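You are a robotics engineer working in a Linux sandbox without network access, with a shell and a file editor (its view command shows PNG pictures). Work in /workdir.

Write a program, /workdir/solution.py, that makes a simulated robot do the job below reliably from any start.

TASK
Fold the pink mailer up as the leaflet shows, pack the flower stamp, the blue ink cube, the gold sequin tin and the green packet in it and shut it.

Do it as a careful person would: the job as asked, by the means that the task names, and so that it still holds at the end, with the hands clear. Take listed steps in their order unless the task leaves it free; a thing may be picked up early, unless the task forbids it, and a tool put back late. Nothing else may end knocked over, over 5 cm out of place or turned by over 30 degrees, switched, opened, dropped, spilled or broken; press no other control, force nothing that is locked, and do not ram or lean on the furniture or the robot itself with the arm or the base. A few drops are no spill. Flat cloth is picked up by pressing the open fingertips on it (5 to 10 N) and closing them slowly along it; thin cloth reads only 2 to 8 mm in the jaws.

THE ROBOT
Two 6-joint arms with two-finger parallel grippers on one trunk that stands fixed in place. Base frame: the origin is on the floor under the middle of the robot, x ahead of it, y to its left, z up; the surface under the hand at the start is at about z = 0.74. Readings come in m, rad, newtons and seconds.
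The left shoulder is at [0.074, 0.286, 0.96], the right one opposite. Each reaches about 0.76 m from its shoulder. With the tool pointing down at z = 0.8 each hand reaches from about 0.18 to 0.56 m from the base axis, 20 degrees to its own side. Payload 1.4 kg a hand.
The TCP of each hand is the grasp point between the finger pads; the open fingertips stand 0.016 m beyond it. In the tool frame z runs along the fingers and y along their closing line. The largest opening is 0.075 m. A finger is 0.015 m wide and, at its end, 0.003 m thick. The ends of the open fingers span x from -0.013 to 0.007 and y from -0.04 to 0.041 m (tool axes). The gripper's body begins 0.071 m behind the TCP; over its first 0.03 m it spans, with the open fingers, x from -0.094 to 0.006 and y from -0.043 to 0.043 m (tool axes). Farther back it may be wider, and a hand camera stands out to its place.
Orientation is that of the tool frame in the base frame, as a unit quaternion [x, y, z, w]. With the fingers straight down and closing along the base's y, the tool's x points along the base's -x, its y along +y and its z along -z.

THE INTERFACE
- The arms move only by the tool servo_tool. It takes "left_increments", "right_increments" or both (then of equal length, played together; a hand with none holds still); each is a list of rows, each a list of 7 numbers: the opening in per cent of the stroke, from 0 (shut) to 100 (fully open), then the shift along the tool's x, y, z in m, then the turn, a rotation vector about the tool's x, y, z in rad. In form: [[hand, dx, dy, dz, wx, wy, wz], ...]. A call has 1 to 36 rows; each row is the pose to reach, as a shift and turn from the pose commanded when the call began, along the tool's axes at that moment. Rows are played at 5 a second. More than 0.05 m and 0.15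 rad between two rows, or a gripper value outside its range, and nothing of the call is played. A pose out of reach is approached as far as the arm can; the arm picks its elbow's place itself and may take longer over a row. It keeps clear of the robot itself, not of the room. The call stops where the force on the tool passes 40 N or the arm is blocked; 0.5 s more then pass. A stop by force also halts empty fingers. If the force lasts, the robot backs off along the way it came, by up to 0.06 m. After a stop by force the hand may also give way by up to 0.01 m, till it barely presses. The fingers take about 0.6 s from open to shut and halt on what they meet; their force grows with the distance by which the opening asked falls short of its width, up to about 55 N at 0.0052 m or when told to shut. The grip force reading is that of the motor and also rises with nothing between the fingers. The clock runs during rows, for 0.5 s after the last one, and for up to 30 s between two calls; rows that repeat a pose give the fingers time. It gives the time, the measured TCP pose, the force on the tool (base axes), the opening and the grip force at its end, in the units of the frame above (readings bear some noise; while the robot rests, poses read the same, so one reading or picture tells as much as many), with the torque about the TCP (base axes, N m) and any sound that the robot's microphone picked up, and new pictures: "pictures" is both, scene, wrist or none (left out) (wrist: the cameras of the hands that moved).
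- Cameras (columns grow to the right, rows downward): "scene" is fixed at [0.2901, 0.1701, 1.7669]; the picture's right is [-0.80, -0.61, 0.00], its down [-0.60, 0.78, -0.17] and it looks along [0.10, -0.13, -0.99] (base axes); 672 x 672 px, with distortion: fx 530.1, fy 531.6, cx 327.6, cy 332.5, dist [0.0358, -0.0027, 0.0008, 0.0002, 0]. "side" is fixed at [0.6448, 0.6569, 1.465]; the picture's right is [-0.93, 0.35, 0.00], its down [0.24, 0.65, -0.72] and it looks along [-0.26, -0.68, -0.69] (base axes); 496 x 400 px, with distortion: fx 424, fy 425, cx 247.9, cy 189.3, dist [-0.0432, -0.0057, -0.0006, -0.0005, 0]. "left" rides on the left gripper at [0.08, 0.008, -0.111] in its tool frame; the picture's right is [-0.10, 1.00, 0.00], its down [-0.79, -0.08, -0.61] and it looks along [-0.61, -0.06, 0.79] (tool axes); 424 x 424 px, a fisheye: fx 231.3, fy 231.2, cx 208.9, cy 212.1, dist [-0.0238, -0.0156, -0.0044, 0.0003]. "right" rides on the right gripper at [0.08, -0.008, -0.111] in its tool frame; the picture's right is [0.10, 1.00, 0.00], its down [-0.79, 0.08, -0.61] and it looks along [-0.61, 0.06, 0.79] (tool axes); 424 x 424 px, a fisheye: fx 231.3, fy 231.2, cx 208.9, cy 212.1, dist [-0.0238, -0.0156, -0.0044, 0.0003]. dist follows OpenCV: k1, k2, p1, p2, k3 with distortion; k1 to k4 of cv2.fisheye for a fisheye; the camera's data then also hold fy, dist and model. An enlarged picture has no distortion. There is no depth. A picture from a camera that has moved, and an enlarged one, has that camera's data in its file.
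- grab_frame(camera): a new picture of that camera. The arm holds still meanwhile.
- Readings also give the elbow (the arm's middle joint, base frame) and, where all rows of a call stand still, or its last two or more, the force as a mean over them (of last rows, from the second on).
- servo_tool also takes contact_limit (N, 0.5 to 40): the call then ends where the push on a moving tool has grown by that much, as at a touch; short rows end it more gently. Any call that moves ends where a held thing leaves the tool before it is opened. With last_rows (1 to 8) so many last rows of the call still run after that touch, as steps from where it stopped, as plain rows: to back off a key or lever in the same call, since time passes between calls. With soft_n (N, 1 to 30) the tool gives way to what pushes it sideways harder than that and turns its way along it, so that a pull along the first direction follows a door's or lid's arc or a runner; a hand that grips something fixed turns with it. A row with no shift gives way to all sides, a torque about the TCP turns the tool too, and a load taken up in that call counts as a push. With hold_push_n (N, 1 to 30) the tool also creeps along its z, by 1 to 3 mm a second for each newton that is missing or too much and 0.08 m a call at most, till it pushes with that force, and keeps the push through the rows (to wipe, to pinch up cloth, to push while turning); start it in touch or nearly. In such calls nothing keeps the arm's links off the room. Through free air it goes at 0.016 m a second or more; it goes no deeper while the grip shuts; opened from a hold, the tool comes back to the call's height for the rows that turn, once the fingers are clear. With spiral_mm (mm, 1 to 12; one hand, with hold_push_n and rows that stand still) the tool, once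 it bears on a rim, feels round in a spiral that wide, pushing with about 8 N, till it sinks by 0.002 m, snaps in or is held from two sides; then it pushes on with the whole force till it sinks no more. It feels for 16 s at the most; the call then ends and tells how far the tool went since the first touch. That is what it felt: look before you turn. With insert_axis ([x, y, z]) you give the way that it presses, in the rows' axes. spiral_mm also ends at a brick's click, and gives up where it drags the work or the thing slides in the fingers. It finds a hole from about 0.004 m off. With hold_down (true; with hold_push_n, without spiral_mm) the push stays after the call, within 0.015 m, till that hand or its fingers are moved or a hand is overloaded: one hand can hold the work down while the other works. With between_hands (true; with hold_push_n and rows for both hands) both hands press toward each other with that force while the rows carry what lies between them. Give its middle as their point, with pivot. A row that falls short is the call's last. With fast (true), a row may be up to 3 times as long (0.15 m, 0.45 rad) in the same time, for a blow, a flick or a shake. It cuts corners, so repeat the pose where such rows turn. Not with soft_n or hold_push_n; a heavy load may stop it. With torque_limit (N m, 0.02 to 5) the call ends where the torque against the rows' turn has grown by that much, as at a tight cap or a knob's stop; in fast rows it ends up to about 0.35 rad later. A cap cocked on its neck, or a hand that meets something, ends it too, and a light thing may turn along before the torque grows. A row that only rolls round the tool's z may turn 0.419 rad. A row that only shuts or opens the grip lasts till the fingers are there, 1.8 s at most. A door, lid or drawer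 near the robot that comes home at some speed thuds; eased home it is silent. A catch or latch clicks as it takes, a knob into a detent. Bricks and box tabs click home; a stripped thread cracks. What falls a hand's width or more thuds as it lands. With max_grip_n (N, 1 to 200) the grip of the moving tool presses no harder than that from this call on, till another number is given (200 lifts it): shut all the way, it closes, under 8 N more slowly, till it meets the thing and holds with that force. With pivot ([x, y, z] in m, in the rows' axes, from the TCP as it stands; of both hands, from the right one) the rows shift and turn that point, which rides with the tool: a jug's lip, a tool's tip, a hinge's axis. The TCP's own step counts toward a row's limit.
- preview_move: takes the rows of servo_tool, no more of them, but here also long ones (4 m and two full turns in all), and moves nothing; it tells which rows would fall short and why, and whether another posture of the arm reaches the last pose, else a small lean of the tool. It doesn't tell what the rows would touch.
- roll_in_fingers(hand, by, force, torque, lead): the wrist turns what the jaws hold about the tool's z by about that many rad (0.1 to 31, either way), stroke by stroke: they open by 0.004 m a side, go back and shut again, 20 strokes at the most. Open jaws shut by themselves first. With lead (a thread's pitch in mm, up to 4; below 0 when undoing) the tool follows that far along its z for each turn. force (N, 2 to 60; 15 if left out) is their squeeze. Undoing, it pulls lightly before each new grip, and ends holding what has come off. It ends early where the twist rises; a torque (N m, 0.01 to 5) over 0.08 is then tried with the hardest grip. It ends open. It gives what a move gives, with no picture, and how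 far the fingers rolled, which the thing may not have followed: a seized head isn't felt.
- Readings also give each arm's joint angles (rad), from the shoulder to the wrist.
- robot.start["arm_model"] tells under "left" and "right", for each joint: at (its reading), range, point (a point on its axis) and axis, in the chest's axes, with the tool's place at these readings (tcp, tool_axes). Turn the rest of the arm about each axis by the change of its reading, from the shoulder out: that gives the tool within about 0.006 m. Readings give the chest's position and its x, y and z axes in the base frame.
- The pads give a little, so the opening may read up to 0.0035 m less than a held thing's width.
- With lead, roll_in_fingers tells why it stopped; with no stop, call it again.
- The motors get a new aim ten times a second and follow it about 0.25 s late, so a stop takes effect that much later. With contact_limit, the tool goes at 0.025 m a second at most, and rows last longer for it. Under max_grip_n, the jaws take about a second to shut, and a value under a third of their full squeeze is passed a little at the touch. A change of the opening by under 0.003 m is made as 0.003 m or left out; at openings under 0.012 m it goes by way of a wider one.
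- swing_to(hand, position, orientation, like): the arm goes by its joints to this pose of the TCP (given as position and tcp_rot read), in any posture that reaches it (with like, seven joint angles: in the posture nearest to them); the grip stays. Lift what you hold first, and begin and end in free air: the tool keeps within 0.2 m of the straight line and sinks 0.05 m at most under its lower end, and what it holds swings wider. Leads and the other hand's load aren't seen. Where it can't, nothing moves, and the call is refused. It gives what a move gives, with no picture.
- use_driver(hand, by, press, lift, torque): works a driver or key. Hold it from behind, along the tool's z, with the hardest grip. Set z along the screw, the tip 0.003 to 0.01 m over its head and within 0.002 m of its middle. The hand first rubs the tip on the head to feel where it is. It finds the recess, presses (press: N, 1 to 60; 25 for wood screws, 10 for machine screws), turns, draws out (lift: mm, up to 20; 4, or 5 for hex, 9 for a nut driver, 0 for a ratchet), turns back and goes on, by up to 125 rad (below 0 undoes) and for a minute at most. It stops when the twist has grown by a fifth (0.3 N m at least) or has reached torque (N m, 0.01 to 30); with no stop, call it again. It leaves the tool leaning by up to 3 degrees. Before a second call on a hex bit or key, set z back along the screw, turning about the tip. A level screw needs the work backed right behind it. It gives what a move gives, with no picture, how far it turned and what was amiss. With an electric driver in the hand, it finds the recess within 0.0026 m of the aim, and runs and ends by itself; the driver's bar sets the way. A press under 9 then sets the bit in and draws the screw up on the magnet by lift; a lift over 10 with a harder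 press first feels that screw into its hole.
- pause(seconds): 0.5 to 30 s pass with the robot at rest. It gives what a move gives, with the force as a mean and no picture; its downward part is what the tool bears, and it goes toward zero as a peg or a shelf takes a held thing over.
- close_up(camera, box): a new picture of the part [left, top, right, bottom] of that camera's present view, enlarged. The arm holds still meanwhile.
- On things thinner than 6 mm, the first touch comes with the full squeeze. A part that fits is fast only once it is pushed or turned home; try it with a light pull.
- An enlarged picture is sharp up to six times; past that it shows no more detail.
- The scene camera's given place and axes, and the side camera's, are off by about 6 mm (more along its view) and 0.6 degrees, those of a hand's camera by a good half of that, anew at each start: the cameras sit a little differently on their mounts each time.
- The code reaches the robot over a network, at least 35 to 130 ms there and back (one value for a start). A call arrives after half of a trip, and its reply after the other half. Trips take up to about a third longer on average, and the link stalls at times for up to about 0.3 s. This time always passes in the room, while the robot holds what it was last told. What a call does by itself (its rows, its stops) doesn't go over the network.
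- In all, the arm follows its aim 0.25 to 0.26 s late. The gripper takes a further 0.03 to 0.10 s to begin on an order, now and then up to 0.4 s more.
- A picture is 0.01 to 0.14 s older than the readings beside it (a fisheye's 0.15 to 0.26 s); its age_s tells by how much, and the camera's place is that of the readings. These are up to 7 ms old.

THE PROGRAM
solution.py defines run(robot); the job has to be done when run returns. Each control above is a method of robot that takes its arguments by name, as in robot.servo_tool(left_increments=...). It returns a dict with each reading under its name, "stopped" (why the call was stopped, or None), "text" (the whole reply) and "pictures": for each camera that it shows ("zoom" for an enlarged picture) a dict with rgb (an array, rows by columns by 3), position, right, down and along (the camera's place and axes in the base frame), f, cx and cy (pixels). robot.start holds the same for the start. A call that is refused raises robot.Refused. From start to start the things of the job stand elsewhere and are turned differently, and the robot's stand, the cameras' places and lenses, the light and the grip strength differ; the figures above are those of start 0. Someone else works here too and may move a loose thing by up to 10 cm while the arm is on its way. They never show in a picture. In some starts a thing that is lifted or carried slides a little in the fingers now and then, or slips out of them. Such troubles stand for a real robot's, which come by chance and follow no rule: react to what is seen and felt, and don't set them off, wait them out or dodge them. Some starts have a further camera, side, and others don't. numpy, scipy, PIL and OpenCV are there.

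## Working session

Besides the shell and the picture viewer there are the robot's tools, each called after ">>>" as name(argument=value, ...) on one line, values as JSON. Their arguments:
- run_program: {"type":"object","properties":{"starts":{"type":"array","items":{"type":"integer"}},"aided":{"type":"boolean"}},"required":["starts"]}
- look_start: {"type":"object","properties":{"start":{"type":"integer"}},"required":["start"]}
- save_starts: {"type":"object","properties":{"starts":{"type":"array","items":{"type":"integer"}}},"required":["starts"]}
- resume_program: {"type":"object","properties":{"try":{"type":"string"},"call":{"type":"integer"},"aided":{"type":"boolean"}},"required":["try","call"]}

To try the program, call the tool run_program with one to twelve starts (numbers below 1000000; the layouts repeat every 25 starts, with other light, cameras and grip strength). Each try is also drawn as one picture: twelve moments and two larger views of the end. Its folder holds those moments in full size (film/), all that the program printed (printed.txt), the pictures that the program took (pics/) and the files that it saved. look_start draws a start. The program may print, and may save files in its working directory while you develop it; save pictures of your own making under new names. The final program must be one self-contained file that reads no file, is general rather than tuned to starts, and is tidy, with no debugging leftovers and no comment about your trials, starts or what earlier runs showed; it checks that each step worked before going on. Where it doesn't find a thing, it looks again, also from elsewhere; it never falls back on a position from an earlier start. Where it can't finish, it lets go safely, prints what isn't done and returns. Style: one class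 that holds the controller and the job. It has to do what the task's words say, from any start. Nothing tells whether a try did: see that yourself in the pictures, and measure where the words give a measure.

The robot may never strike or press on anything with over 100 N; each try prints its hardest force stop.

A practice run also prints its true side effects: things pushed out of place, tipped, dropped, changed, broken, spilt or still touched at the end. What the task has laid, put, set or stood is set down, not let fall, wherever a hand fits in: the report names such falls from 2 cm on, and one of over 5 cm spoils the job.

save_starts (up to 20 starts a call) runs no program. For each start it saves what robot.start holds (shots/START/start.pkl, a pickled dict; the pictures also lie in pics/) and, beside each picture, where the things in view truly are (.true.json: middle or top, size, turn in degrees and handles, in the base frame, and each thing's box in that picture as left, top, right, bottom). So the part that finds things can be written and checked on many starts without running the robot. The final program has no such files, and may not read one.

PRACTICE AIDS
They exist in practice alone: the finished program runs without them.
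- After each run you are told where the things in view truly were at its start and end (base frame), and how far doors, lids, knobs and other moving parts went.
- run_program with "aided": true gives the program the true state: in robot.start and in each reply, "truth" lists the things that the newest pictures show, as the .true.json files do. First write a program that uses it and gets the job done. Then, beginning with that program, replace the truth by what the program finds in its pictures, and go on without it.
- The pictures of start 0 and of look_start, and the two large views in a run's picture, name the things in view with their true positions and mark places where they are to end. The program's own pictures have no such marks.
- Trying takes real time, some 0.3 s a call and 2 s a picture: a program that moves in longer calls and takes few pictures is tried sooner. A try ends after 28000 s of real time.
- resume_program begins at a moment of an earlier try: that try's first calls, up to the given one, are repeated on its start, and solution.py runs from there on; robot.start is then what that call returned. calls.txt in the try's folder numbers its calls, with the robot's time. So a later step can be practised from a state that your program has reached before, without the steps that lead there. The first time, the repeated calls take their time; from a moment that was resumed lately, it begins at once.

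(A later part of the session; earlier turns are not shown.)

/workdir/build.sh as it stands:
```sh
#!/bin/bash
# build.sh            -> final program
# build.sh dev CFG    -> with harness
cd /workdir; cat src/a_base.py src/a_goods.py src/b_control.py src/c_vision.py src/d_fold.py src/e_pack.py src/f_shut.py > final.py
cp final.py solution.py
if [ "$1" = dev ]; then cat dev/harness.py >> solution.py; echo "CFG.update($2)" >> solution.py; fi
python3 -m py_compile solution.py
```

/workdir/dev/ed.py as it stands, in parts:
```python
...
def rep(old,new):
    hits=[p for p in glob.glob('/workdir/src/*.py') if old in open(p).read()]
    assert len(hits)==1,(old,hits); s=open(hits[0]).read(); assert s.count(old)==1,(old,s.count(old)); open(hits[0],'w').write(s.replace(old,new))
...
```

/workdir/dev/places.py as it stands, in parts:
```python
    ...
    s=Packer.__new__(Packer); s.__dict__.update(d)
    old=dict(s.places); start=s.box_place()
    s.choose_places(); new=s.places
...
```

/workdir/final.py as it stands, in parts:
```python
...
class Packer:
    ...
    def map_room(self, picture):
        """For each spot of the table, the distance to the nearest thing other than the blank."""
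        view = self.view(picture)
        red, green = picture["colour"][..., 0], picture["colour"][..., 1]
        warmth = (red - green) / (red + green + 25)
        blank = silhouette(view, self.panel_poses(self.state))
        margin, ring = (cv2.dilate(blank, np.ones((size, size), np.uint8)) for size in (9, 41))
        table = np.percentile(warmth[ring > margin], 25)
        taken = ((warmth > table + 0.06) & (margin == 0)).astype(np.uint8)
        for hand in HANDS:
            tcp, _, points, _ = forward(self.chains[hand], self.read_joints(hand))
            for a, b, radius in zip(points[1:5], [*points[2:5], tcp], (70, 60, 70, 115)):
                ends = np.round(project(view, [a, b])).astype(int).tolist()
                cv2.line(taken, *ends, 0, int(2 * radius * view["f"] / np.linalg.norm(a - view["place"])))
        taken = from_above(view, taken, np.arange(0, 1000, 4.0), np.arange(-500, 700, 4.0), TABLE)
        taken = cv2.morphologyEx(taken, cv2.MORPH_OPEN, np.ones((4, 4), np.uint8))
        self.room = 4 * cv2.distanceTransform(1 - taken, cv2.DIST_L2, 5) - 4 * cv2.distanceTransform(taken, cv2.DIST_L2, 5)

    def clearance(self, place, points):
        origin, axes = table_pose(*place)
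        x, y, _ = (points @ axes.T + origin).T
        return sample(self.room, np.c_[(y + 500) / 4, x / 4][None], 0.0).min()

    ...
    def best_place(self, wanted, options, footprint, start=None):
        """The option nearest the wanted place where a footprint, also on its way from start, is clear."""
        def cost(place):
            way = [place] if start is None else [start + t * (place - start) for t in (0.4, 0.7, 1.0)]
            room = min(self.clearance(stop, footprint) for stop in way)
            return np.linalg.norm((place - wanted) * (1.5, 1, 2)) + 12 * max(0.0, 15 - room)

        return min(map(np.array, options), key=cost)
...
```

View /workdir/v/a.png

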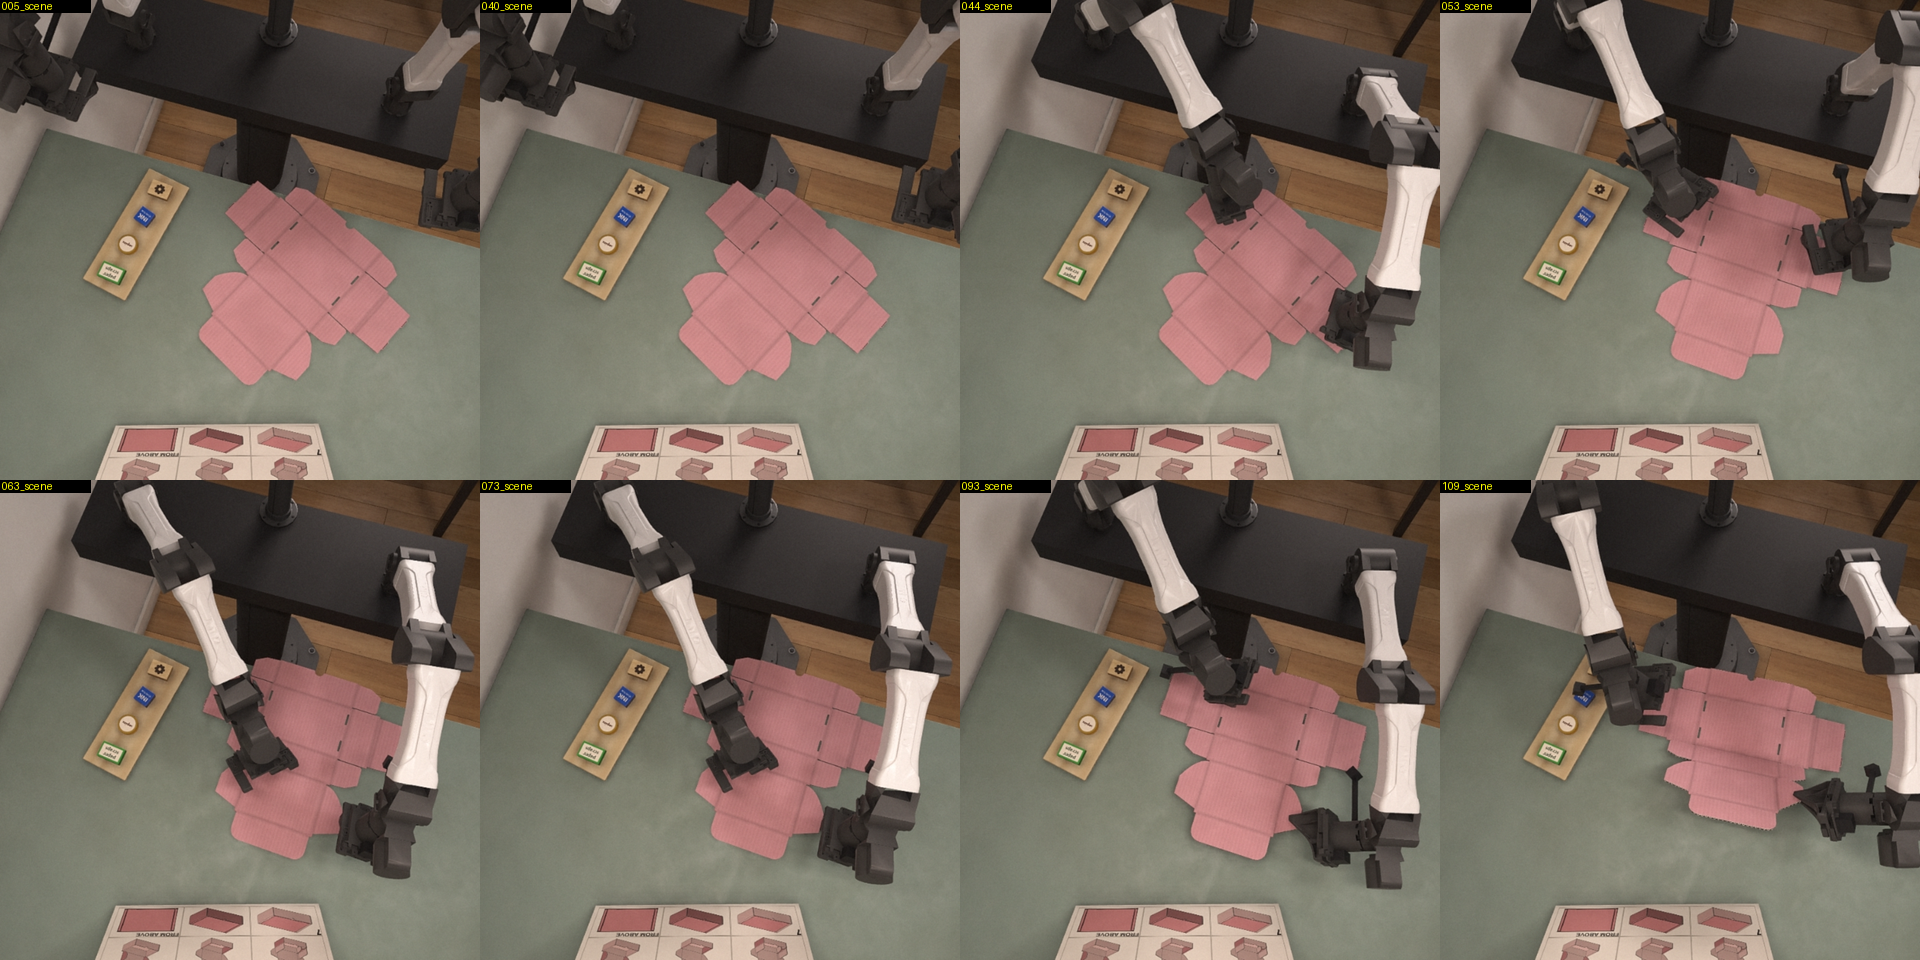

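```bash
cd /workdir && cp -r src src_121 && cat dev/ed.py && python3 - <<'E'
exec(open('/workdir/dev/ed.py').read())
rep('''        def cost(place):
            way = [place] if start is None else [start + t * (place - start) for t in (0.4, 0.7, 1.0)]
            room = min(self.clearance(stop, footprint) for stop in way)
            return np.linalg.norm((place - wanted) * (1.5, 1, 2)) + 12 * max(0.0, 15 - room)
''','''        def cost(place):
            way = [place] if start is None else [start + t * (place - start) for t in (0.4, 0.7, 1.0)]
            cramped = [max(0.0, 15 - self.clearance(stop, footprint)) for stop in way]
            return np.linalg.norm((place - wanted) * (1.5, 1, 2)) + 6 * (max(cramped) + cramped[-1])
''')
rep('''        taken = cv2.morphologyEx(taken, cv2.MORPH_OPEN, np.ones((4, 4), np.uint8))
''','''        for operation, size in ((cv2.MORPH_OPEN, 4), (cv2.MORPH_CLOSE, 13)):
            taken = cv2.morphologyEx(taken, operation, np.ones((size, size), np.uint8))
''')
E
./build.sh; sed -i 's/    old=dict(s.places)/    tk=cv2.morphologyEx((s.room<=0).astype(np.uint8),cv2.MORPH_CLOSE,np.ones((13,13),np.uint8)); s.room=4*cv2.distanceTransform(1-tk,cv2.DIST_L2,5)-4*cv2.distanceTransform(tk,cv2.DIST_L2,5)\n    old=dict(s.places)/' dev/places.py; python3 dev/places.py | grep new
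```

```text
import glob
def rep(old,new):
    hits=[p for p in glob.glob('/workdir/src/*.py') if old in open(p).read()]
    assert len(hits)==1,(old,hits); s=open(hits[0]).read(); assert s.count(old)==1,(old,s.count(old)); open(hits[0],'w').write(s.replace(old,new))
def between(a,b,new):
    hits=[p for p in glob.glob('/workdir/src/*.py') if a in open(p).read()]
    assert len(hits)==1,(a,hits); s=open(hits[0]).read(); i=s.index(a); j=s.index(b,i) if b else len(s); open(hits[0],'w').write(s[:i]+new+s[j:])
0 121_start3000 [312. 149. -19.] old [365. 120.   8.] [410. 120.  10.] [ -3. -30. -30. -31. -37. -24.] [-10.   6.  13.] | new [365. 170.  12.] [410. 120.  10.] [ -3. -21. -14. -11. -11.  19.] [18. 18. 13.]
4 113_start1004 [409. 220. -12.] old [335. 190.   4.] [410. 190.   7.] [ 43.  31.  20.  11.  -0. -12.] [19. 41. 44.] | new [345. 190.   4.] [410. 190.   7.] [43. 33. 24. 17. 10.  0.] [26. 41. 44.]
5 113_start1005 [327. 194.  -9.] old [325. 140.   4.] [400. 190.   7.] [26. 28. 33. 38. 42. 40.] [22. 24. 39.] | new [335. 180.  20.] [400. 190.   7.] [26. 37. 49. 50. 47. 48.] [43. 40. 39.]
11 118_start2011 [336. 158.  14.] old [345. 120.  12.] [400. 190.   7.] [42. 38. 33. 29. 25. 21.] [48. 76. 78.] | new [335. 110.  16.] [400. 190.   7.] [42. 36. 29. 24. 19. 12.] [42. 73. 78.]
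16 118_start2016 [307.  77.  37.] old [335. 180.  12.] [410. 180.  10.] [24. 24. 22. 27. 36. 48.] [65. 50. 29.] | new [335. 190.   8.] [400. 190.   7.] [24. 24. 20. 25. 38. 53.] [66. 67. 48.]
21 121_start3021 [278. 221.  32.] old [355. 150.  20.] [405. 140.   7.] [93. 79. 65. 52. 38. 25.] [21. 17. 15.] | new [345. 160.  16.] [405. 140.   7.] [93. 78. 64. 51. 38. 26.] [22. 17. 15.]
```

```bash
cd /workdir && python3 - <<'E'
exec(open('/workdir/dev/ed.py').read())
rep('''        for operation, size in ((cv2.MORPH_OPEN, 4), (cv2.MORPH_CLOSE, 13)):
            taken = cv2.morphologyEx(taken, operation, np.ones((size, size), np.uint8))
''','''        taken = cv2.morphologyEx(taken, cv2.MORPH_OPEN, np.ones((4, 4), np.uint8))
''')
E
./build.sh; sed -i '/tk=cv2.morph/d' dev/places.py; python3 dev/places.py | grep new
```

```text
0 121_start3000 [312. 149. -19.] old [365. 120.   8.] [410. 120.  10.] [ -3. -14. -14. -14. -13. -14.] [-10.   6.  13.] | new [375. 130.  16.] [410. 120.  10.] [ -3. -14. -14. -14. -14.  15.] [14. 13. 13.]
4 113_start1004 [409. 220. -12.] old [335. 190.   4.] [410. 190.   7.] [ 43.  31.  20.  11.  -0. -12.] [19. 41. 44.] | new [345. 190.   4.] [410. 190.   7.] [43. 33. 24. 17. 10.  0.] [26. 41. 44.]
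5 113_start1005 [327. 194.  -9.] old [325. 140.   4.] [400. 190.   7.] [26. 28. 33. 38. 43. 40.] [22. 24. 39.] | new [335. 180.  20.] [400. 190.   7.] [26. 37. 49. 50. 47. 48.] [43. 40. 39.]
11 118_start2011 [336. 158.  14.] old [345. 120.  12.] [400. 190.   7.] [42. 38. 33. 29. 25. 21.] [48. 76. 78.] | new [335. 110.  16.] [400. 190.   7.] [42. 36. 29. 24. 19. 12.] [42. 73. 78.]
```

```bash
cd /workdir && python3 - <<'E'
exec(open('/workdir/dev/ed.py').read())
rep('''        taken = cv2.morphologyEx(taken, cv2.MORPH_OPEN, np.ones((4, 4), np.uint8))
''','''        for operation, size in ((cv2.MORPH_OPEN, 4), (cv2.MORPH_CLOSE, 13)):
            taken = cv2.morphologyEx(taken, operation, np.ones((size, size), np.uint8))
''')
rep('''            cramped = [max(0.0, 15 - self.clearance(stop, footprint)) for stop in way]
            return np.linalg.norm((place - wanted) * (1.5, 1, 2)) + 6 * (max(cramped) + cramped[-1])
''','''            rooms = [self.clearance(stop, footprint) for stop in way]
            overlap = sum(max(0.0, -room) for room in rooms)
            return np.linalg.norm((place - wanted) * (1.5, 1, 2)) + 12 * max(0.0, 15 - min(rooms)) + 6 * overlap
''')
E
./build.sh; sed -i 's/    old=dict(s.places)/    tk=cv2.morphologyEx((s.room<=0).astype(np.uint8),cv2.MORPH_CLOSE,np.ones((13,13),np.uint8)); s.room=4*cv2.distanceTransform(1-tk,cv2.DIST_L2,5)-4*cv2.distanceTransform(tk,cv2.DIST_L2,5)\n    old=dict(s.places)/' dev/places.py; python3 dev/places.py | grep "new\|^0 "
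```

```text
0 113_start1000 [316. 148. -19.] old [355. 190.   8.] [410. 130.  10.] [10. -9. -9.  8. 13. 20.] [ 8. 13. 19.] | new [335. 190.   8.] [410. 130.  10.] [10. -7. -8.  5. 17. 20.] [-4.  9. 19.]
0 121_start3000 [312. 149. -19.] old [365. 120.   8.] [410. 120.  10.] [ -3. -30. -30. -31. -37. -24.] [-10.   6.  13.] | new [375. 190.   4.] [410. 120.  10.] [ -3. -17. -11.   6.  11.  19.] [16. 18. 13.]
6 121_start3006 [413.  57.  22.] old [375. 120.   4.] [410. 120.   7.] [37. 28. 19. 16. 20.  9.] [21. 34. 43.] | new [375. 110.   4.] [410. 120.   7.] [37. 28. 18. 12. 12. 16.] [25. 34. 43.]
16 118_start2016 [307.  77.  37.] old [335. 180.  12.] [410. 180.  10.] [24. 24. 22. 27. 36. 48.] [65. 50. 29.] | new [335. 190.   8.] [400. 190.   7.] [24. 24. 20. 25. 38. 53.] [66. 67. 48.]
21 121_start3021 [278. 221.  32.] old [355. 150.  20.] [405. 140.   7.] [93. 79. 65. 52. 38. 25.] [21. 17. 15.] | new [345. 160.  16.] [405. 140.   7.] [93. 78. 64. 51. 38. 26.] [22. 17. 15.]
```

```bash
cd /workdir && awk '/^== 8/{f=1} f' runs/121_start3002/log.txt | cut -c1-200 | head -70; for r in runs/121_start30*; do echo $r; grep "press_top" $r/log.txt | awk '{print $4}' | uniq | head -2 >/dev/null; grep "press_top l" $r/log.txt | head -1 | cut -c1-200;  done
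```

```text
== 8 the left wall @234 t=386.1 real=914
#235 t=391.0 hold_side r tip=[ -6.1 -93.6  31.1] err=[1.9 1.2 1.1] rot=0.3 F=[-0.3  0.2  0.4] gap=31.6 G=0 q=[ 51  54  69  36 108  41]
#236 t=393.6 pinch r tip=[ -6.8 -94.4  28.9] err=[ 1.2  0.4 -1.1] rot=0.3 F=[-1.  -0.3 -0.1] gap=9.0 G=35 q=[ 51  54  69  36 108  41]
#237 t=394.6 hold_side r tip=[ -8.3 -94.7  27.8] err=[-0.3  0.1 -2.2] rot=0.4 F=[1.9 1.4 6.6] gap=9.0 G=36 q=[ 51  54  69  36 108  41]
  look14 #241 share=0.81 box=[404.8 179.8   4.4]  back=88
     all front=91 back=88 lid=-24 LFE=100 LBE=92 RFE=90 RBE=90 RO=90 RT=90 RI=90 6.1s
#242 t=401.1 roll_side l tip=[ -9.7 249.9  11.3] err=[-1.7 -0.1 -0.7] rot=0.2 F=[-1.8  0.1  0. ] gap=0.0 G=45 q=[-37  53  89  53  52 -32]
#243 t=402.0 roll_side r tip=[ -6.9 -99.2  30.3] err=[ 1.1 -0.7  0.1] rot=0.4 F=[-1.1 -2.7 -1.2] gap=9.0 G=35 q=[ 49  48  80  25 104  40]
#244 t=403.4 roll_side l tip=[ -9.2 214.8   8.9] err=[-1.2  0.8 -0.1] rot=0.5 F=[ 1.7  1.  -0.6] gap=0.0 G=44 q=[-33  50  96  45  51 -26]
#245 t=405.2 roll_side r tip=[ -9.4 -96.2  28.5] err=[-1.4 -1.4 -1.5] rot=0.6 F=[1.2 1.8 8. ] gap=9.0 G=36 q=[ 51  54  70  36 108  41]
#246 t=411.4 roll_side l tip=[-5.9 83.5 84.9] err=[ 2.1 -0.9  3.5] rot=1.1 F=[-0.8 -0.   3.3] gap=60.5 G=0 q=[ -5  10 132   9  70  13]
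#247 t=414.4 roll_side l tip=[-4.7 82.2 29.1] err=[ 3.3 -2.1  2.5] rot=1.2 F=[-0.9  0.7  3.1] gap=31.6 G=1 q=[  7  19 134   0  93  15]
#248 t=415.6 squeeze_side l tip=[-4.  87.9 25.1] err=[ 4.1 -7.9  3. ] rot=2.3 F=[ 0.5 -1.3  2. ] gap=28.5 G=0 q=[  7  19 134  -1  95  14]
#249 t=417.8 squeeze_side l tip=[-8.9 96.9 38.5] err=[-0.9  3.1 -1.5] rot=0.8 F=[ 1.  -2.3 -4.3] gap=8.7 G=58 q=[  7  17 133   4  97  14]
#250 t=419.1 draw_down l tip=[-9.2 96.  38.7] err=[-1.2  2.2  0.2] rot=0.7 F=[-0.9  0.4 -3.7] gap=9.0 G=15 q=[  7  17 133   4  97  14]
#251 t=420.1 draw_down l tip=[-9.7 97.1 36.7] err=[-1.7  3.3  1.2] rot=0.9 F=[ 0.7  0.2 -1.2] gap=9.0 G=14 q=[  7  17 133   4  97  14]
#252 t=421.1 draw_down l tip=[-8.8 96.3 34.3] err=[-0.8  2.5  1.7] rot=0.9 F=[-0.2  0.3 -0.3] gap=9.0 G=14 q=[  7  18 133   3  97  14]
#253 t=422.1 draw_down l tip=[-9.2 96.3 31. ] err=[-1.2  2.5  1.5] rot=0.9 F=[-0.2  0.   1.9] gap=9.0 G=14 q=[  7  18 133   3  97  14]
#254 t=423.1 draw_down l tip=[-6.9 96.8 29.1] err=[1.1 3.  2.6] rot=0.7 F=[1.  0.9 3. ] gap=9.0 G=14 q=[  7  19 133   2  97  14]
#255 t=424.1 draw_down l tip=[-7.9 95.7 27. ] err=[0.1 1.9 3.5] rot=0.7 F=[-2.1  1.3 10.8] gap=9.0 G=15 q=[  7  19 134   1  97  14]
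   heard 256 click, click
#256 t=425.1 draw_down l tip=[-7.5 95.6 26.3] err=[0.5 1.8 5.8] rot=0.7 F=[-4.1  1.2 16.2] gap=9.3 G=15 q=[  7  19 134   1  97  14]
#257 t=426.1 draw_down l tip=[-7.3 96.1 27.1] err=[0.7 2.3 0.8] rot=0.6 F=[ 0.8 -0.3  3.4] gap=9.3 G=15 q=[  7  19 134   1  97  14]
#258 t=427.3 draw_down l tip=[-8.8 96.6 20.2] err=[-0.7  0.5  0.2] rot=0.6 F=[-0.3 -1.4 -0.2] gap=30.1 G=0 q=[  7  20 134   0  97  14]
#259 t=428.7 draw_down l tip=[-9.7 96.5 98.8] err=[-1.7  0.4 -1.2] rot=0.5 F=[ 0.6 -0.1 -0.8] gap=30.1 G=0 q=[  7   8 127  19  97  14]
#260 t=432.4 press_top l tip=[ -4.9  92.6 101.3] err=[0. 0. 0.] rot=0.0 F=[-1.3  0.4 -0.1] gap=4.7 G=0 q=[ 12  18 112  40  92 -54]
^^^^^^^^^^^^^^^^^^^^^^^^^^^^^^^^^^^^^^^^^^^^^^^^^^^^^^^^^^^^^^^^^^^^^^^^^^^^^^^^^^^^^^^^^^^^^^^^^^
  File "solution.py", line 1869, in travel
    try: Packer.travel(s,ways,**kw)
         ~~~~~~~~~~~~~^^^^^^^^^^^^^
  File "solution.py", line 677, in travel
    self.play({hand: poses + poses[-1:] * dwell for hand, (poses, _) in plans.items()},
    ~~~~~~~~~^^^^^^^^^^^^^^^^^^^^^^^^^^^^^^^^^^^^^^^^^^^^^^^^^^^^^^^^^^^^^^^^^^^^^^^^^^
              {} if grip is None else {"max_grip_n": grip})
              ^^^^^^^^^^^^^^^^^^^^^^^^^^^^^^^^^^^^^^^^^^^^^
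  File "solution.py", line 668, in play
    raise RuntimeError(reply["stopped"] or "a pose was out of reach")
RuntimeError: a pose was out of reach

#261 t=434.0 release l tip=[ -4.5  92.1 101.3] err=[ 0.4 -0.5  0. ] rot=0.1 F=[ 0.2 -0.4  1.1] gap=31.9 G=0 q=[ 12  18 112  40  92 -54]
#262 t=435.0 withdraw l tip=[ -7.4  93.  121. ] err=[0. 0. 0.] rot=0.0 F=[-0.2  0.1  0.4] gap=31.9 G=0 q=[ 12  15 111  44  92 -54]
#263 t=436.0 rise l tip=[ -6.   92.9 122.6] err=[ 1.4 -0.1  1.7] rot=0.2 F=[-1.1  0.4 -0.2] gap=31.9 G=0 q=[ 12  15 110  44  92 -54]
#264 t=437.5 rest l tip=[-11.8 200.5 130.2] err=[0.3 0.6 0.2] rot=0.3 F=[-1.8 -0.6  0.3] gap=74.7 G=0 q=[ -21   21  101   65   64 -105]
#266 t=439.9 release r tip=[-15.1 -99.6  24. ] err=[-5.3 -6.8 -4.2] rot=1.6 F=[0.5 0.2 0.4] gap=31.9 G=0 q=[ 51  54  70  36 108  41]
#267 t=441.1 withdraw r tip=[-36.2 -99.2  64.3] err=[-6.4 -6.1 -9.7] rot=2.7 F=[ 0.6  0.8 -0.5] gap=31.9 G=0 q=[ 53  48  71  43 108  42]
#268 t=442.2 rise r tip=[ -35.7 -100.6  105.6] err=[-5.9 -7.5 -9.4] rot=2.7 F=[-1.1 -0.8 -1. ] gap=31.9 G=0 q=[ 53  46  65  51 108  42]
#269 t=445.2 rest r tip=[ -12.7 -206.1  128.3] err=[-4.7 -6.  -1.7] rot=2.5 F=[-1.6 -0.4  0.2] gap=75.0 G=0 q=[ 33  32  85  47  66 -63]
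  look15 #274 share=0.86 box=[401.1 182.5   4.3]  LO=90 LT=70 LI=37
     all front=92 back=89 lid=-23 LFE=100 LBE=92 LO=90 LT=70 LI=37 LW=2 RFE=90 RBE=90 RO=89 RT=90 RI=90 6.7s
#275 t=453.4 hold_side r tip=[ -6.6 -94.3  31. ] err=[1.4 0.5 1. ] rot=0.1 F=[0.8 0.9 1.3] gap=31.9 G=0 q=[ 52  54  69  36 109  41]
#276 t=455.9 pinch r tip=[ -7.9 -94.3  29.8] err=[ 0.1  0.5 -0.2] rot=0.2 F=[0.3 1.1 0.6] gap=9.0 G=28 q=[ 52  54  70  36 109  41]
#277 t=456.9 hold_side r tip=[ -8.5 -94.7  28.3] err=[-0.5  0.1 -1.7] rot=0.2 F=[1.9 2.  5. ] gap=9.0 G=27 q=[ 52  54  70  35 109  41]
  look16 #281 share=0.85 box=[401.1 181.9   4.3]  back=89
     all front=91 back=89 lid=-23 LFE=100 LBE=93 LO=89 LT=75 LI=37 RFE=90 RBE=90 RO=90 RT=90 RI=90 7.6s
#282 t=463.5 roll_side l tip=[-8.7 80.8 75.1] err=[-0.7 -2.2  1.8] rot=0.2 F=[-1.   0.1  1. ] gap=74.7 G=0 q=[-11  21 123  20  56   5]
#283 t=464.7 roll_side l tip=[-8.3 80.5 81.1] err=[-0.3  0.   0.2] rot=0.2 F=[-1.4 -0.1  0.9] gap=74.7 G=0 q=[-16  26 121  22  43   2]
#284 t=468.3 roll_side l tip=[-8.9 84.7 27.5] err=[-0.9  0.4  1. ] rot=0.3 F=[ 0.8 -0.5  1.1] gap=32.9 G=0 q=[  6  18 135   0  93  14]
#285 t=469.4 squeeze_side l tip=[-9.1 96.2 22.9] err=[-1.   0.4  0.8] rot=0.4 F=[-0.  -0.6  0.1] gap=29.8 G=0 q=[  6  19 136  -1  96  13]
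#286 t=471.6 squeeze_side l tip=[-9.5 94.9 39.7] err=[-1.5  1.1 -0.3] rot=0.7 F=[ 0.1 -0.8 -2.9] gap=8.7 G=52 q=[  7  16 134   4  97  13]
#287 t=473.0 draw_down l tip=[-9.3 94.6 39.1] err=[-1.3  0.8 -0.6] rot=0.6 F=[-1.2  0.2 -1.2] gap=9.3 G=14 q=[  7  16 134   4  97  13]
#288 t=474.0 draw_down l tip=[-9.9 95.  37.1] err=[-1.8  1.2  0.4] rot=0.6 F=[-0.7  0.3 -0.1] gap=9.3 G=14 q=[  7  16 134   4  97  13]
#289 t=475.0 draw_down l tip=[-9.2 95.2 34.4] err=[-1.2  1.4  0.7] rot=0.6 F=[ 0.6  0.1 -0. ] gap=9.3 G=14 q=[  7  17 134   3  97  13]
#290 t=476.1 draw_down l tip=[-8.8 95.5 32.8] err=[-0.8  1.7  2.1] rot=0.4 F=[-4.4  0.6  8.3] gap=9.3 G=14 q=[  6  17 134   3  96  13]
#291 t=477.1 draw_down l tip=[-9.1 95.3 31. ] err=[-1.   1.5  3.2] rot=0.5 F=[-5.1  1.4 15.8] gap=9.3 G=14 q=[  7  17 134   2  96  13]
#292 t=478.1 draw_down l tip=[-7.5 95.1 28.6] err=[0.5 1.3 3.9] rot=0.3 F=[-5.3  0.1 15.6] gap=9.3 G=15 q=[  7  18 135   1  96  13]
#293 t=479.0 draw_down l tip=[-7.  95.  25.3] err=[1.  1.2 3.6] rot=0.4 F=[-4.8  0.3 15.6] gap=9.3 G=15 q=[  7  19 135   0  96  13]
#294 t=480.0 draw_down l tip=[-6.4 94.9 23.1] err=[1.6 1.1 4.4] rot=0.4 F=[-4.1  0.2 15.5] gap=9.3 G=14 q=[  7  19 135   0  96  13]
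#295 t=481.0 draw_down l tip=[-5.4 94.7 20.2] err=[2.7 0.9 4.5] rot=0.6 F=[-4.9  0.1 15.8] gap=9.3 G=14 q=[  7  20 135  -2  96  13]
#296 t=482.0 draw_down l tip=[-5.7 94.1 21. ] err=[2.4 0.3 0.8] rot=0.7 F=[1.  0.8 1.8] gap=9.0 G=14 q=[  7  19 135  -1  96  13]
#297 t=483.4 draw_down l tip=[-7.5 94.1 20.8] err=[0.5 0.  0.8] rot=0.1 F=[0.4 0.1 0.3] gap=30.1 G=0 q=[  7  19 135  -1  96  14]
runs/121_start3000
#255 t=422.1 press_top l tip=[-1.9 92.8 78.5] err=[ 2.1 -0.3  2.5] rot=0.6 F=[1.1 0.5 0.5] gap=0.0 G=40 q=[ 23  23 111  44  94 -60]
runs/121_start3001
#257 t=435.9 press_top l tip=[-5.2 92.2 77. ] err=[-1.2 -0.5  1. ] rot=0.4 F=[ 0.2 -0.   1. ] gap=0.0 G=40 q=[ 22  23 112  42  92 -64]
runs/121_start3002
#260 t=432.4 press_top l tip=[ -4.9  92.6 101.3] err=[0. 0. 0.] rot=0.0 F=[-1.3  0.4 -0.1] gap=4.7 G=0 q=[ 12  18 112  40  92 -54]
runs/121_start3003
runs/121_start3005
#259 t=440.9 press_top l tip=[-4.5 92.7 76.1] err=[-0.5 -0.3  0.1] rot=0.3 F=[-0.1  0.3 -0.8] gap=0.0 G=43 q=[ 11  19 119  41  91 -71]
runs/121_start3006
#259 t=437.9 press_top l tip=[-4.5 94.5 75.8] err=[-0.5  0.9 -0.2] rot=0.1 F=[ 0.  -0.4 -0.2] gap=0.0 G=42 q=[ 24  25 109  42  94 -57]
runs/121_start3009
#257 t=432.8 press_top l tip=[-4.3 94.2 75.8] err=[-0.3 -0.9 -0.2] rot=0.4 F=[0.1 1.  0. ] gap=0.0 G=40 q=[ 23  21 114  37  92 -64]
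runs/121_start3018
#273 t=439.1 press_top l tip=[-4.6 93.4 76.4] err=[-0.6 -0.3  0.4] rot=0.4 F=[0.5 0.5 1.1] gap=0.0 G=36 q=[ 15  19 118  39  93 -66]
runs/121_start3021
#260 t=434.1 press_top l tip=[-3.9 92.1 76.1] err=[ 0.1 -0.8  0.1] rot=0.4 F=[0.2 0.4 0.9] gap=0.0 G=41 q=[ 18  24 111  43  91 -67]
runs/121_start3022
#259 t=427.6 press_top l tip=[-3.4 93.8 76. ] err=[0.6 0.6 0. ] rot=0.4 F=[-0.8 -0.   0.8] gap=0.0 G=44 q=[ 17  25 110  44  92 -65]
runs/121_start3023
#257 t=432.6 press_top l tip=[-3.7 92.7 75.6] err=[ 0.3 -0.9 -0.4] rot=0.3 F=[ 0.3 -0.1  1. ] gap=0.0 G=41 q=[ 21  24 111  40  91 -62]
runs/121_start3024
#261 t=428.8 press_top l tip=[-3.3 91.3 77.9] err=[ 0.7 -1.1  1.9] rot=0.3 F=[ 0.4  0.  -0.5] gap=0.0 G=36 q=[ 23  23 112  42  91 -59]
```

```bash
cd /workdir && sed -n 250,275p runs/121_start3002/calls.txt | cut -c1-400
```

```text
250 419.1 s servo_tool
251 420.1 s servo_tool
252 421.1 s servo_tool
253 422.1 s servo_tool
254 423.1 s servo_tool
255 424.1 s servo_tool
256 425.1 s servo_tool
257 426.1 s servo_tool
258 427.3 s servo_tool
259 428.7 s servo_tool
260 432.4 s servo_tool
261 434.0 s servo_tool
262 435.0 s servo_tool
263 436.0 s servo_tool
264 437.5 s servo_tool
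265 438.3 s swing_to
266 439.9 s servo_tool
267 441.1 s servo_tool
268 442.2 s servo_tool
269 445.2 s servo_tool
270 446.1 s swing_to
271 447.4 s pause
272 447.5 s grab_frame
273 447.6 s grab_frame
274 447.7 s grab_frame
275 453.4 s servo_tool
```

```bash
cd /workdir && awk '/^== 5/{f=1} f' runs/121_start3003/log.txt | cut -c1-190 | head -90
```

```text
== 5 the left ears @140 t=206.3 real=492
#141 t=209.7 hold_front r tip=[-58.5 -55.3  33. ] err=[-0.1 -0.3  1. ] rot=0.3 F=[-0.3 -1.4  0.9] gap=40.0 G=0 q=[ 53  44  90  10  69 -36]
#142 t=212.9 pinch r tip=[-60.9 -55.1  31.8] err=[ 0.6 -0.  -0.2] rot=0.2 F=[-0.3 -0.4  0.1] gap=2.5 G=29 q=[ 53  44  91  10  69 -36]
#143 t=213.8 hold_front r tip=[-62.  -56.4  29.8] err=[-0.5 -1.4 -2.2] rot=0.5 F=[1.5 0.7 6. ] gap=2.5 G=28 q=[ 53  44  91  10  69 -36]
  look8 #147 share=0.89 box=[414.  192.5   2.2]  
     all front=94 back=87 lid=-27 LFE=-36 LBE=-33 LW=7 RFE=-35 RBE=-34 6.5s
#148 t=218.3 fold_ear l tip=[-106.8  123.8   33.6] err=[ 0.6  0.7 -0.1] rot=0.3 F=[0.3 0.7 0.6] gap=0.0 G=42 q=[ -16   15  138   34   59 -110]
#149 t=222.0 fold_ear l tip=[-36.5  60.8  28.7] err=[-4.9  0.2 -0.8] rot=1.1 F=[ 1.2 -0.2 -0.5] gap=0.0 G=42 q=[ -1  25 124  30  58 -93]
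#151 t=230.0 fold_ear l tip=[-20.7 137.4 101.9] err=[-1.1 -1.2 -1.8] rot=0.6 F=[-0.3 -0.1  0.3] gap=0.0 G=42 q=[ -15   21  110   56   58 -109]
#152 t=234.5 fold_ear l tip=[113.4 122.   29.1] err=[ 1.1  0.3 -0.5] rot=0.4 F=[ 2.   1.3 -1.5] gap=0.0 G=42 q=[-19  60  74  41  39 -13]
#153 t=239.7 fold_ear l tip=[44.5 60.2 40.4] err=[ 3.  -0.5  2.7] rot=0.9 F=[-0.6  0.9 -0.7] gap=0.0 G=42 q=[  6  20 138 -21  89   7]
#155 t=248.5 fold_ear l tip=[ 24.2 140.4 108.2] err=[ 0.4 -0.1 -0.2] rot=0.4 F=[ 2.6 -0.  -0.9] gap=0.0 G=42 q=[-26  14 140 -18  43   8]
#156 t=251.7 rest l tip=[-18.5 199.3 130. ] err=[ 1.1 -0.   0.1] rot=0.4 F=[-0.5  0.3 -0. ] gap=74.9 G=0 q=[ -23   22  101   66   62 -115]
#157 t=253.2 release r tip=[-62.2 -54.1  33. ] err=[0.1 0.7 0.6] rot=0.2 F=[-0.6 -0.8 -0.2] gap=32.4 G=0 q=[ 54  44  91  10  69 -36]
#158 t=254.6 withdraw r tip=[-62.  -93.9  88.8] err=[ 0.4  1.  -0.9] rot=0.2 F=[ 1.4  1.5 -1.1] gap=32.4 G=0 q=[ 50  32  96  17  67 -39]
#159 t=255.9 rest r tip=[   0.2 -200.   130.5] err=[0.6 0.3 0.5] rot=0.2 F=[-2.6 -1.4 -0.8] gap=74.9 G=0 q=[ 35  30  88  40  65 -58]
  look9 #163 share=0.86 box=[414.6 192.1   2.2]  back=81 LFE=99 LBE=98
     all front=94 back=81 lid=-30 LFE=99 LBE=98 LW=8 RFE=-35 RBE=-34 6.1s
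== 6 the right ears @163 t=257.3 real=614
#164 t=261.6 hold_front l tip=[-59.   55.2  32.6] err=[0.5 0.2 0.6] rot=0.2 F=[-0.4  0.6  1. ] gap=40.0 G=0 q=[ -1  20 131  26  56 -93]
#165 t=264.6 pinch l tip=[-62.   54.7  31.8] err=[-0.5 -0.3 -0.2] rot=0.3 F=[ 0.3 -0.3 -0.4] gap=2.5 G=28 q=[ -1  20 132  26  56 -93]
#166 t=265.6 hold_front l tip=[-61.8  55.5  31.7] err=[-0.3  0.5 -0.3] rot=0.3 F=[0.8 1.  5.6] gap=2.5 G=29 q=[ -1  20 132  26  56 -93]
  look10 #170 share=0.90 box=[413.  191.8   2.7]  
     all front=94 back=81 lid=-26 LFE=100 LBE=99 LW=3 RFE=-35 RBE=-33 7.1s
#171 t=270.1 fold_ear r tip=[-108.3 -123.4   33.9] err=[-0.9 -0.4  0.3] rot=0.2 F=[-0.9 -1.7  1.1] gap=0.0 G=42 q=[ 53  30 115   3  70 -37]
#172 t=273.9 fold_ear r tip=[-34.  -59.2  29.5] err=[-2.2  1.4 -0.2] rot=0.6 F=[ 0.7 -0.5  0.7] gap=0.0 G=41 q=[ 51  48  83  17  68 -39]
#174 t=281.8 fold_ear r tip=[ -20.2 -140.   102. ] err=[-0.5 -1.3 -1.9] rot=0.2 F=[ 0.7  0.3 -0.9] gap=0.0 G=41 q=[ 42  33  91  27  65 -47]
#175 t=286.4 fold_ear r tip=[ 115.5 -122.    27. ] err=[ 0.4 -0.3  1.3] rot=0.5 F=[-1.1 -0.   0.4] gap=0.0 G=41 q=[27 60 77 -5 56 42]
#176 t=291.6 fold_ear r tip=[ 46.9 -59.5  41.6] err=[1.5 1.2 2. ] rot=0.9 F=[-1.  -1.3  0.7] gap=0.0 G=41 q=[ 54  52  75  13 116  45]
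#178 t=300.3 fold_ear r tip=[  27.2 -139.5  110.8] err=[-0.2  1.  -1.5] rot=0.1 F=[ 0.5 -0.5 -0.9] gap=0.0 G=41 q=[ 41  24 128 -39  94  54]
#179 t=303.9 rest r tip=[  -1.1 -198.8  131.2] err=[0.8 1.5 1.2] rot=0.2 F=[-1.6 -1.4 -0.1] gap=74.9 G=0 q=[ 35  30  88  40  64 -58]
#180 t=305.4 release l tip=[-59.3  55.7  32.1] err=[0.3 0.3 0.4] rot=0.2 F=[-0.9 -0.1  0.6] gap=32.4 G=0 q=[ -1  20 132  26  56 -93]
#181 t=306.8 withdraw l tip=[-59.4  94.8  88.9] err=[-0.2 -0.8 -0.1] rot=0.5 F=[-1.3 -0.5 -1. ] gap=32.4 G=0 q=[  -9   13  125   46   56 -103]
#182 t=308.0 rest l tip=[-18.7 199.7 131.4] err=[-0.7  0.3  1.5] rot=0.5 F=[-1.6 -0.5 -0. ] gap=74.9 G=0 q=[ -23   21  102   66   62 -115]
  look11 #186 share=0.85 box=[412.9 192.4   2.8]  back=68 RFE=94 RBE=66
     all front=93 back=68 lid=-26 LFE=100 LBE=98 LW=3 RFE=94 RBE=66 6.9s
== 7 the right wall @186 t=309.3 real=740
#187 t=313.8 hold_front l tip=[-58.5  55.4  32. ] err=[ 1.3  0.4 -0. ] rot=0.1 F=[-0.5  0.2  0.3] gap=40.0 G=0 q=[ -1  20 132  25  56 -93]
#188 t=317.0 pinch l tip=[-60.8  55.4  31.8] err=[ 0.7  0.4 -0.2] rot=0.1 F=[ 0.2 -0.2  0.6] gap=2.5 G=29 q=[ -1  19 132  25  56 -93]
#189 t=318.0 hold_front l tip=[-62.8  55.7  30.8] err=[-1.3  0.7 -1.2] rot=0.2 F=[ 0.7 -0.1  2.8] gap=2.5 G=29 q=[ -1  19 133  25  56 -93]
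  look12 #193 share=0.87 box=[411.2 192.1   3.2]  back=68
     all front=93 back=68 lid=-26 LFE=101 LBE=97 LW=4 RFE=93 RBE=64 6.7s
#194 t=324.1 right_back r tip=[ 107.1 -167.2   44.3] err=[-0.4  0.8  1.1] rot=0.4 F=[-0.3  0.3  1.3] gap=0.0 G=42 q=[ 19  62  87 -28  34  51]
#195 t=325.8 right_back r tip=[107.4 -83.5  44.3] err=[-0.  -0.5  1.1] rot=0.6 F=[-2.1 -1.4  0.6] gap=0.0 G=42 q=[ 28  67  78 -31  41  59]
#196 t=328.0 right_back r tip=[ 58.8 -83.9  41.1] err=[-1.4 -0.9 -0.5] rot=0.5 F=[ 3.5 -0.5  0.6] gap=0.0 G=42 q=[ 30  61  94 -43  43  62]
#197 t=329.6 right_back r tip=[  86.  -168.3   42.7] err=[ 1.3 -0.3 -1.4] rot=0.4 F=[ 2.1  1.2 -1.1] gap=0.0 G=42 q=[ 19  59  95 -35  34  53]
#198 t=332.2 roll_side r tip=[  -8.4 -250.3   12.3] err=[-0.4 -0.3  0.3] rot=0.4 F=[-0.3 -0.2  1.4] gap=0.0 G=43 q=[ 19  38 118  -8  54  25]
#199 t=333.1 roll_side l tip=[-60.3  60.9  36.7] err=[ 1.2  1.7 -0.4] rot=0.7 F=[ 0.6  0.3 -0.7] gap=2.5 G=28 q=[ -6  21 132  28  49 -98]
#200 t=334.5 roll_side r tip=[  -7.7 -214.     9.8] err=[0.3 0.  0.8] rot=0.3 F=[-1.2 -0.2 -0. ] gap=0.0 G=43 q=[ 24  40 116 -10  57  31]
#201 t=336.3 roll_side l tip=[-63.1  56.2  30.9] err=[-1.6  1.2 -1.1] rot=0.3 F=[ 0.7 -0.4  5.6] gap=2.5 G=29 q=[ -1  19 134  25  56 -92]
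#202 t=342.4 roll_side r tip=[ -5.8 -80.   86.3] err=[2.2 4.4 4.9] rot=1.3 F=[-1.2 -1.3  1.2] gap=60.5 G=0 q=[49 36 93 10 92 48]
#203 t=345.2 roll_side r tip=[ -5.3 -80.3  31.3] err=[2.7 4.  4.7] rot=1.1 F=[-1.5 -1.   3.2] gap=33.1 G=1 q=[ 54  52  72  30 107  47]
#204 t=346.4 squeeze_side r tip=[ -3.4 -85.7  27. ] err=[ 4.6 10.1  4.9] rot=2.7 F=[0.5 0.9 2.5] gap=30.6 G=0 q=[ 54  53  71  31 108  47]
#205 t=348.6 squeeze_side r tip=[ -9.6 -96.3  36.9] err=[-1.6 -2.5 -3.1] rot=0.9 F=[-0.3 -1.  -2.9] gap=8.6 G=28 q=[ 54  53  69  36 109  46]
#206 t=349.9 draw_down r tip=[ -9.1 -96.4  36.3] err=[-1.1 -2.6 -0.6] rot=0.8 F=[ 1.7  1.9 -1.1] gap=8.6 G=28 q=[ 54  53  69  36 109  46]
#207 t=350.9 draw_down r tip=[ -9.  -96.3  35.4] err=[-1.  -2.4  1.5] rot=0.8 F=[-0.7 -1.7 -0.6] gap=8.6 G=27 q=[ 54  53  69  36 109  46]
#208 t=351.9 draw_down r tip=[ -8.7 -95.4  33. ] err=[-0.7 -1.6  2.1] rot=0.6 F=[0.4 0.3 0.5] gap=8.6 G=28 q=[ 54  53  70  35 109  46]
#209 t=352.8 draw_down r tip=[ -8.6 -94.3  30.8] err=[-0.5 -0.5  2.8] rot=0.5 F=[-0.3 -0.9  1.3] gap=8.6 G=28 q=[ 54  53  70  35 109  46]
#210 t=353.8 draw_down r tip=[ -8.5 -94.8  29.2] err=[-0.5 -1.   4.2] rot=0.5 F=[-0.1 -0.2  6.7] gap=8.6 G=28 q=[ 54  53  70  34 109  46]
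#211 t=354.8 draw_down r tip=[ -8.6 -95.   28.7] err=[-0.6 -1.1  6.8] rot=0.5 F=[-0.8 -1.6  9.7] gap=8.6 G=28 q=[ 54  53  70  34 109  46]
#212 t=355.7 draw_down r tip=[ -8.7 -95.4  28.2] err=[-0.7 -1.6  9.3] rot=0.6 F=[-2.  -0.9 14.5] gap=8.6 G=28 q=[ 54  53  70  34 109  46]
#213 t=356.7 draw_down r tip=[ -7.8 -96.1  27.3] err=[ 0.2 -2.3 11.4] rot=0.8 F=[-2.2 -1.7 18.4] gap=8.6 G=28 q=[ 54  53  70  34 109  46]
#214 t=357.7 draw_down r tip=[ -7.8 -96.6  26.4] err=[ 0.2 -2.8 13.5] rot=0.8 F=[-4.3 -2.4 21.5] gap=8.6 G=28 q=[ 54  53  71  34 110  46]
#215 t=358.6 draw_down r tip=[ -6.6 -96.   29.8] err=[ 1.4 -2.2  3.4] rot=0.7 F=[-2.6 -1.9  3.9] gap=8.6 G=28 q=[ 54  53  70  34 110  46]
#216 t=359.8 draw_down r tip=[ -6.8 -93.8  20.7] err=[1.3 2.3 0.6] rot=0.5 F=[0.2 0.9 0.4] gap=29.9 G=0 q=[ 54  54  72  32 109  46]
#217 t=361.2 draw_down r tip=[ -9.1 -94.8  98.8] err=[-1.1  1.2 -1.2] rot=0.3 F=[-0.1 -0.6 -1.3] gap=29.5 G=0 q=[ 54  48  63  46 109  46]
#218 t=365.0 press_top r tip=[ -4.7 -93.8  75.1] err=[-0.7 -0.8 -0.9] rot=0.4 F=[ 1.3  1.1 -0.1] gap=0.0 G=42 q=[ 59  58  53  51 107 -37]
#219 t=365.9 press_top r tip=[ -3.6 -92.7  70.4] err=[0.5 0.3 2.4] rot=0.6 F=[2.1 2.  2. ] gap=0.0 G=43 q=[ 59  58  53  50 107 -37]
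#220 t=366.9 press_top r tip=[ -3.6 -92.9  69.4] err=[0.4 0.1 4.4] rot=0.3 F=[0.3 0.7 3. ] gap=0.0 G=42 q=[ 59  58  54  49 107 -38]
#221 t=367.9 press_top r tip=[ -2.7 -92.7  68.2] err=[1.3 0.3 6.2] rot=0.9 F=[-2.8 -1.   5.3] gap=0.0 G=43 q=[ 59  58  54  49 108 -38]
#222 t=368.8 press_top r tip=[ -2.8 -91.6  67.3] err=[1.2 1.4 8.3] rot=1.3 F=[-2.1  2.7 10.1] gap=0.0 G=43 q=[ 60  58  54  48 108 -38]
#223 t=369.8 press_top r tip=[ -2.6 -92.   65.5] err=[1.4 1.  9.5] rot=1.4 F=[-2.2  2.  10.8] gap=0.0 G=42 q=[ 60  58  55  48 108 -38]
#224 t=370.8 press_top r tip=[ -2.5 -91.1  65.6] err=[ 1.5  1.8 12.6] rot=1.7 F=[-3.4  2.2 14.7] gap=0.0 G=42 q=[ 60  58  55  47 109 -38]
#225 t=371.7 press_top r tip=[ -2.8 -91.2  64.3] err=[ 1.2  1.8 14.3] rot=1.9 F=[-5.4  2.5 16.6] gap=0.0 G=42 q=[ 60  58  55  47 109 -38]
#226 t=372.7 press_top r tip=[ -2.5 -91.4  63.7] err=[ 1.5  1.6 16.7] rot=2.0 F=[-5.6  0.2 18.6] gap=0.0 G=42 q=[ 60  59  55  47 109 -38]
#227 t=373.6 press_top r tip=[ -2.2 -92.3  62.2] err=[ 1.8  0.6 18.2] rot=2.4 F=[-7.6  1.8 21.4] gap=0.0 G=42 q=[ 60  59  55  47 109 -38]
#228 t=374.8 press_top r tip=[ -3.7 -92.5  99.7] err=[ 0.3  0.5 -0.2] rot=0.6 F=[ 1.5  2.3 -0.7] gap=0.0 G=42 q=[ 59  58  48  56 108 -38]
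Traceback (most recent call last):
  File "solution.py", line 1815, in attempt
    step(*arguments)
    ~~~~^^^^^^^^^^^^
  File "solution.py", line 1415, in fold_side
    raise RuntimeError(f"the {hand} wall's tabs did not click")
RuntimeError: the right wall's tabs did not click

#229 t=376.4 release r tip=[ -4.  -92.  100.8] err=[-0.   1.   0.8] rot=0.2 F=[-1.3 -0.9 -0.2] gap=32.0 G=0 q=[ 59  58  48  56 107 -38]
#230 t=377.5 withdraw r tip=[-21.9 -91.9 146.1] err=[-0.8  1.1 -0.9] rot=0.3 F=[-1.9 -2.5 -0.1] gap=32.0 G=0 q=[ 61  55  42  65 107 -36]
#231 t=378.5 rise r tip=[-21.7 -91.6 146.6] err=[-0.5  1.5 -0.4] rot=0.3 F=[ 0.  -1.6 -0.6] gap=32.0 G=0 q=[ 61  55  42  65 107 -36]
#232 t=380.1 rest r tip=[  -3.8 -199.4  129.4] err=[-0.1  0.8 -0.6] rot=0.1 F=[ 2.3 -0.  -0.2] gap=74.9 G=0 q=[ 35  29  89  39  65 -58]
#233 t=381.8 release l tip=[-62.4  54.8  32.3] err=[-0.9 -0.2  0.3] rot=0.3 F=[-0.7  0.  -0.1] gap=32.0 G=0 q=[ -1  19 134  25  55 -92]
```

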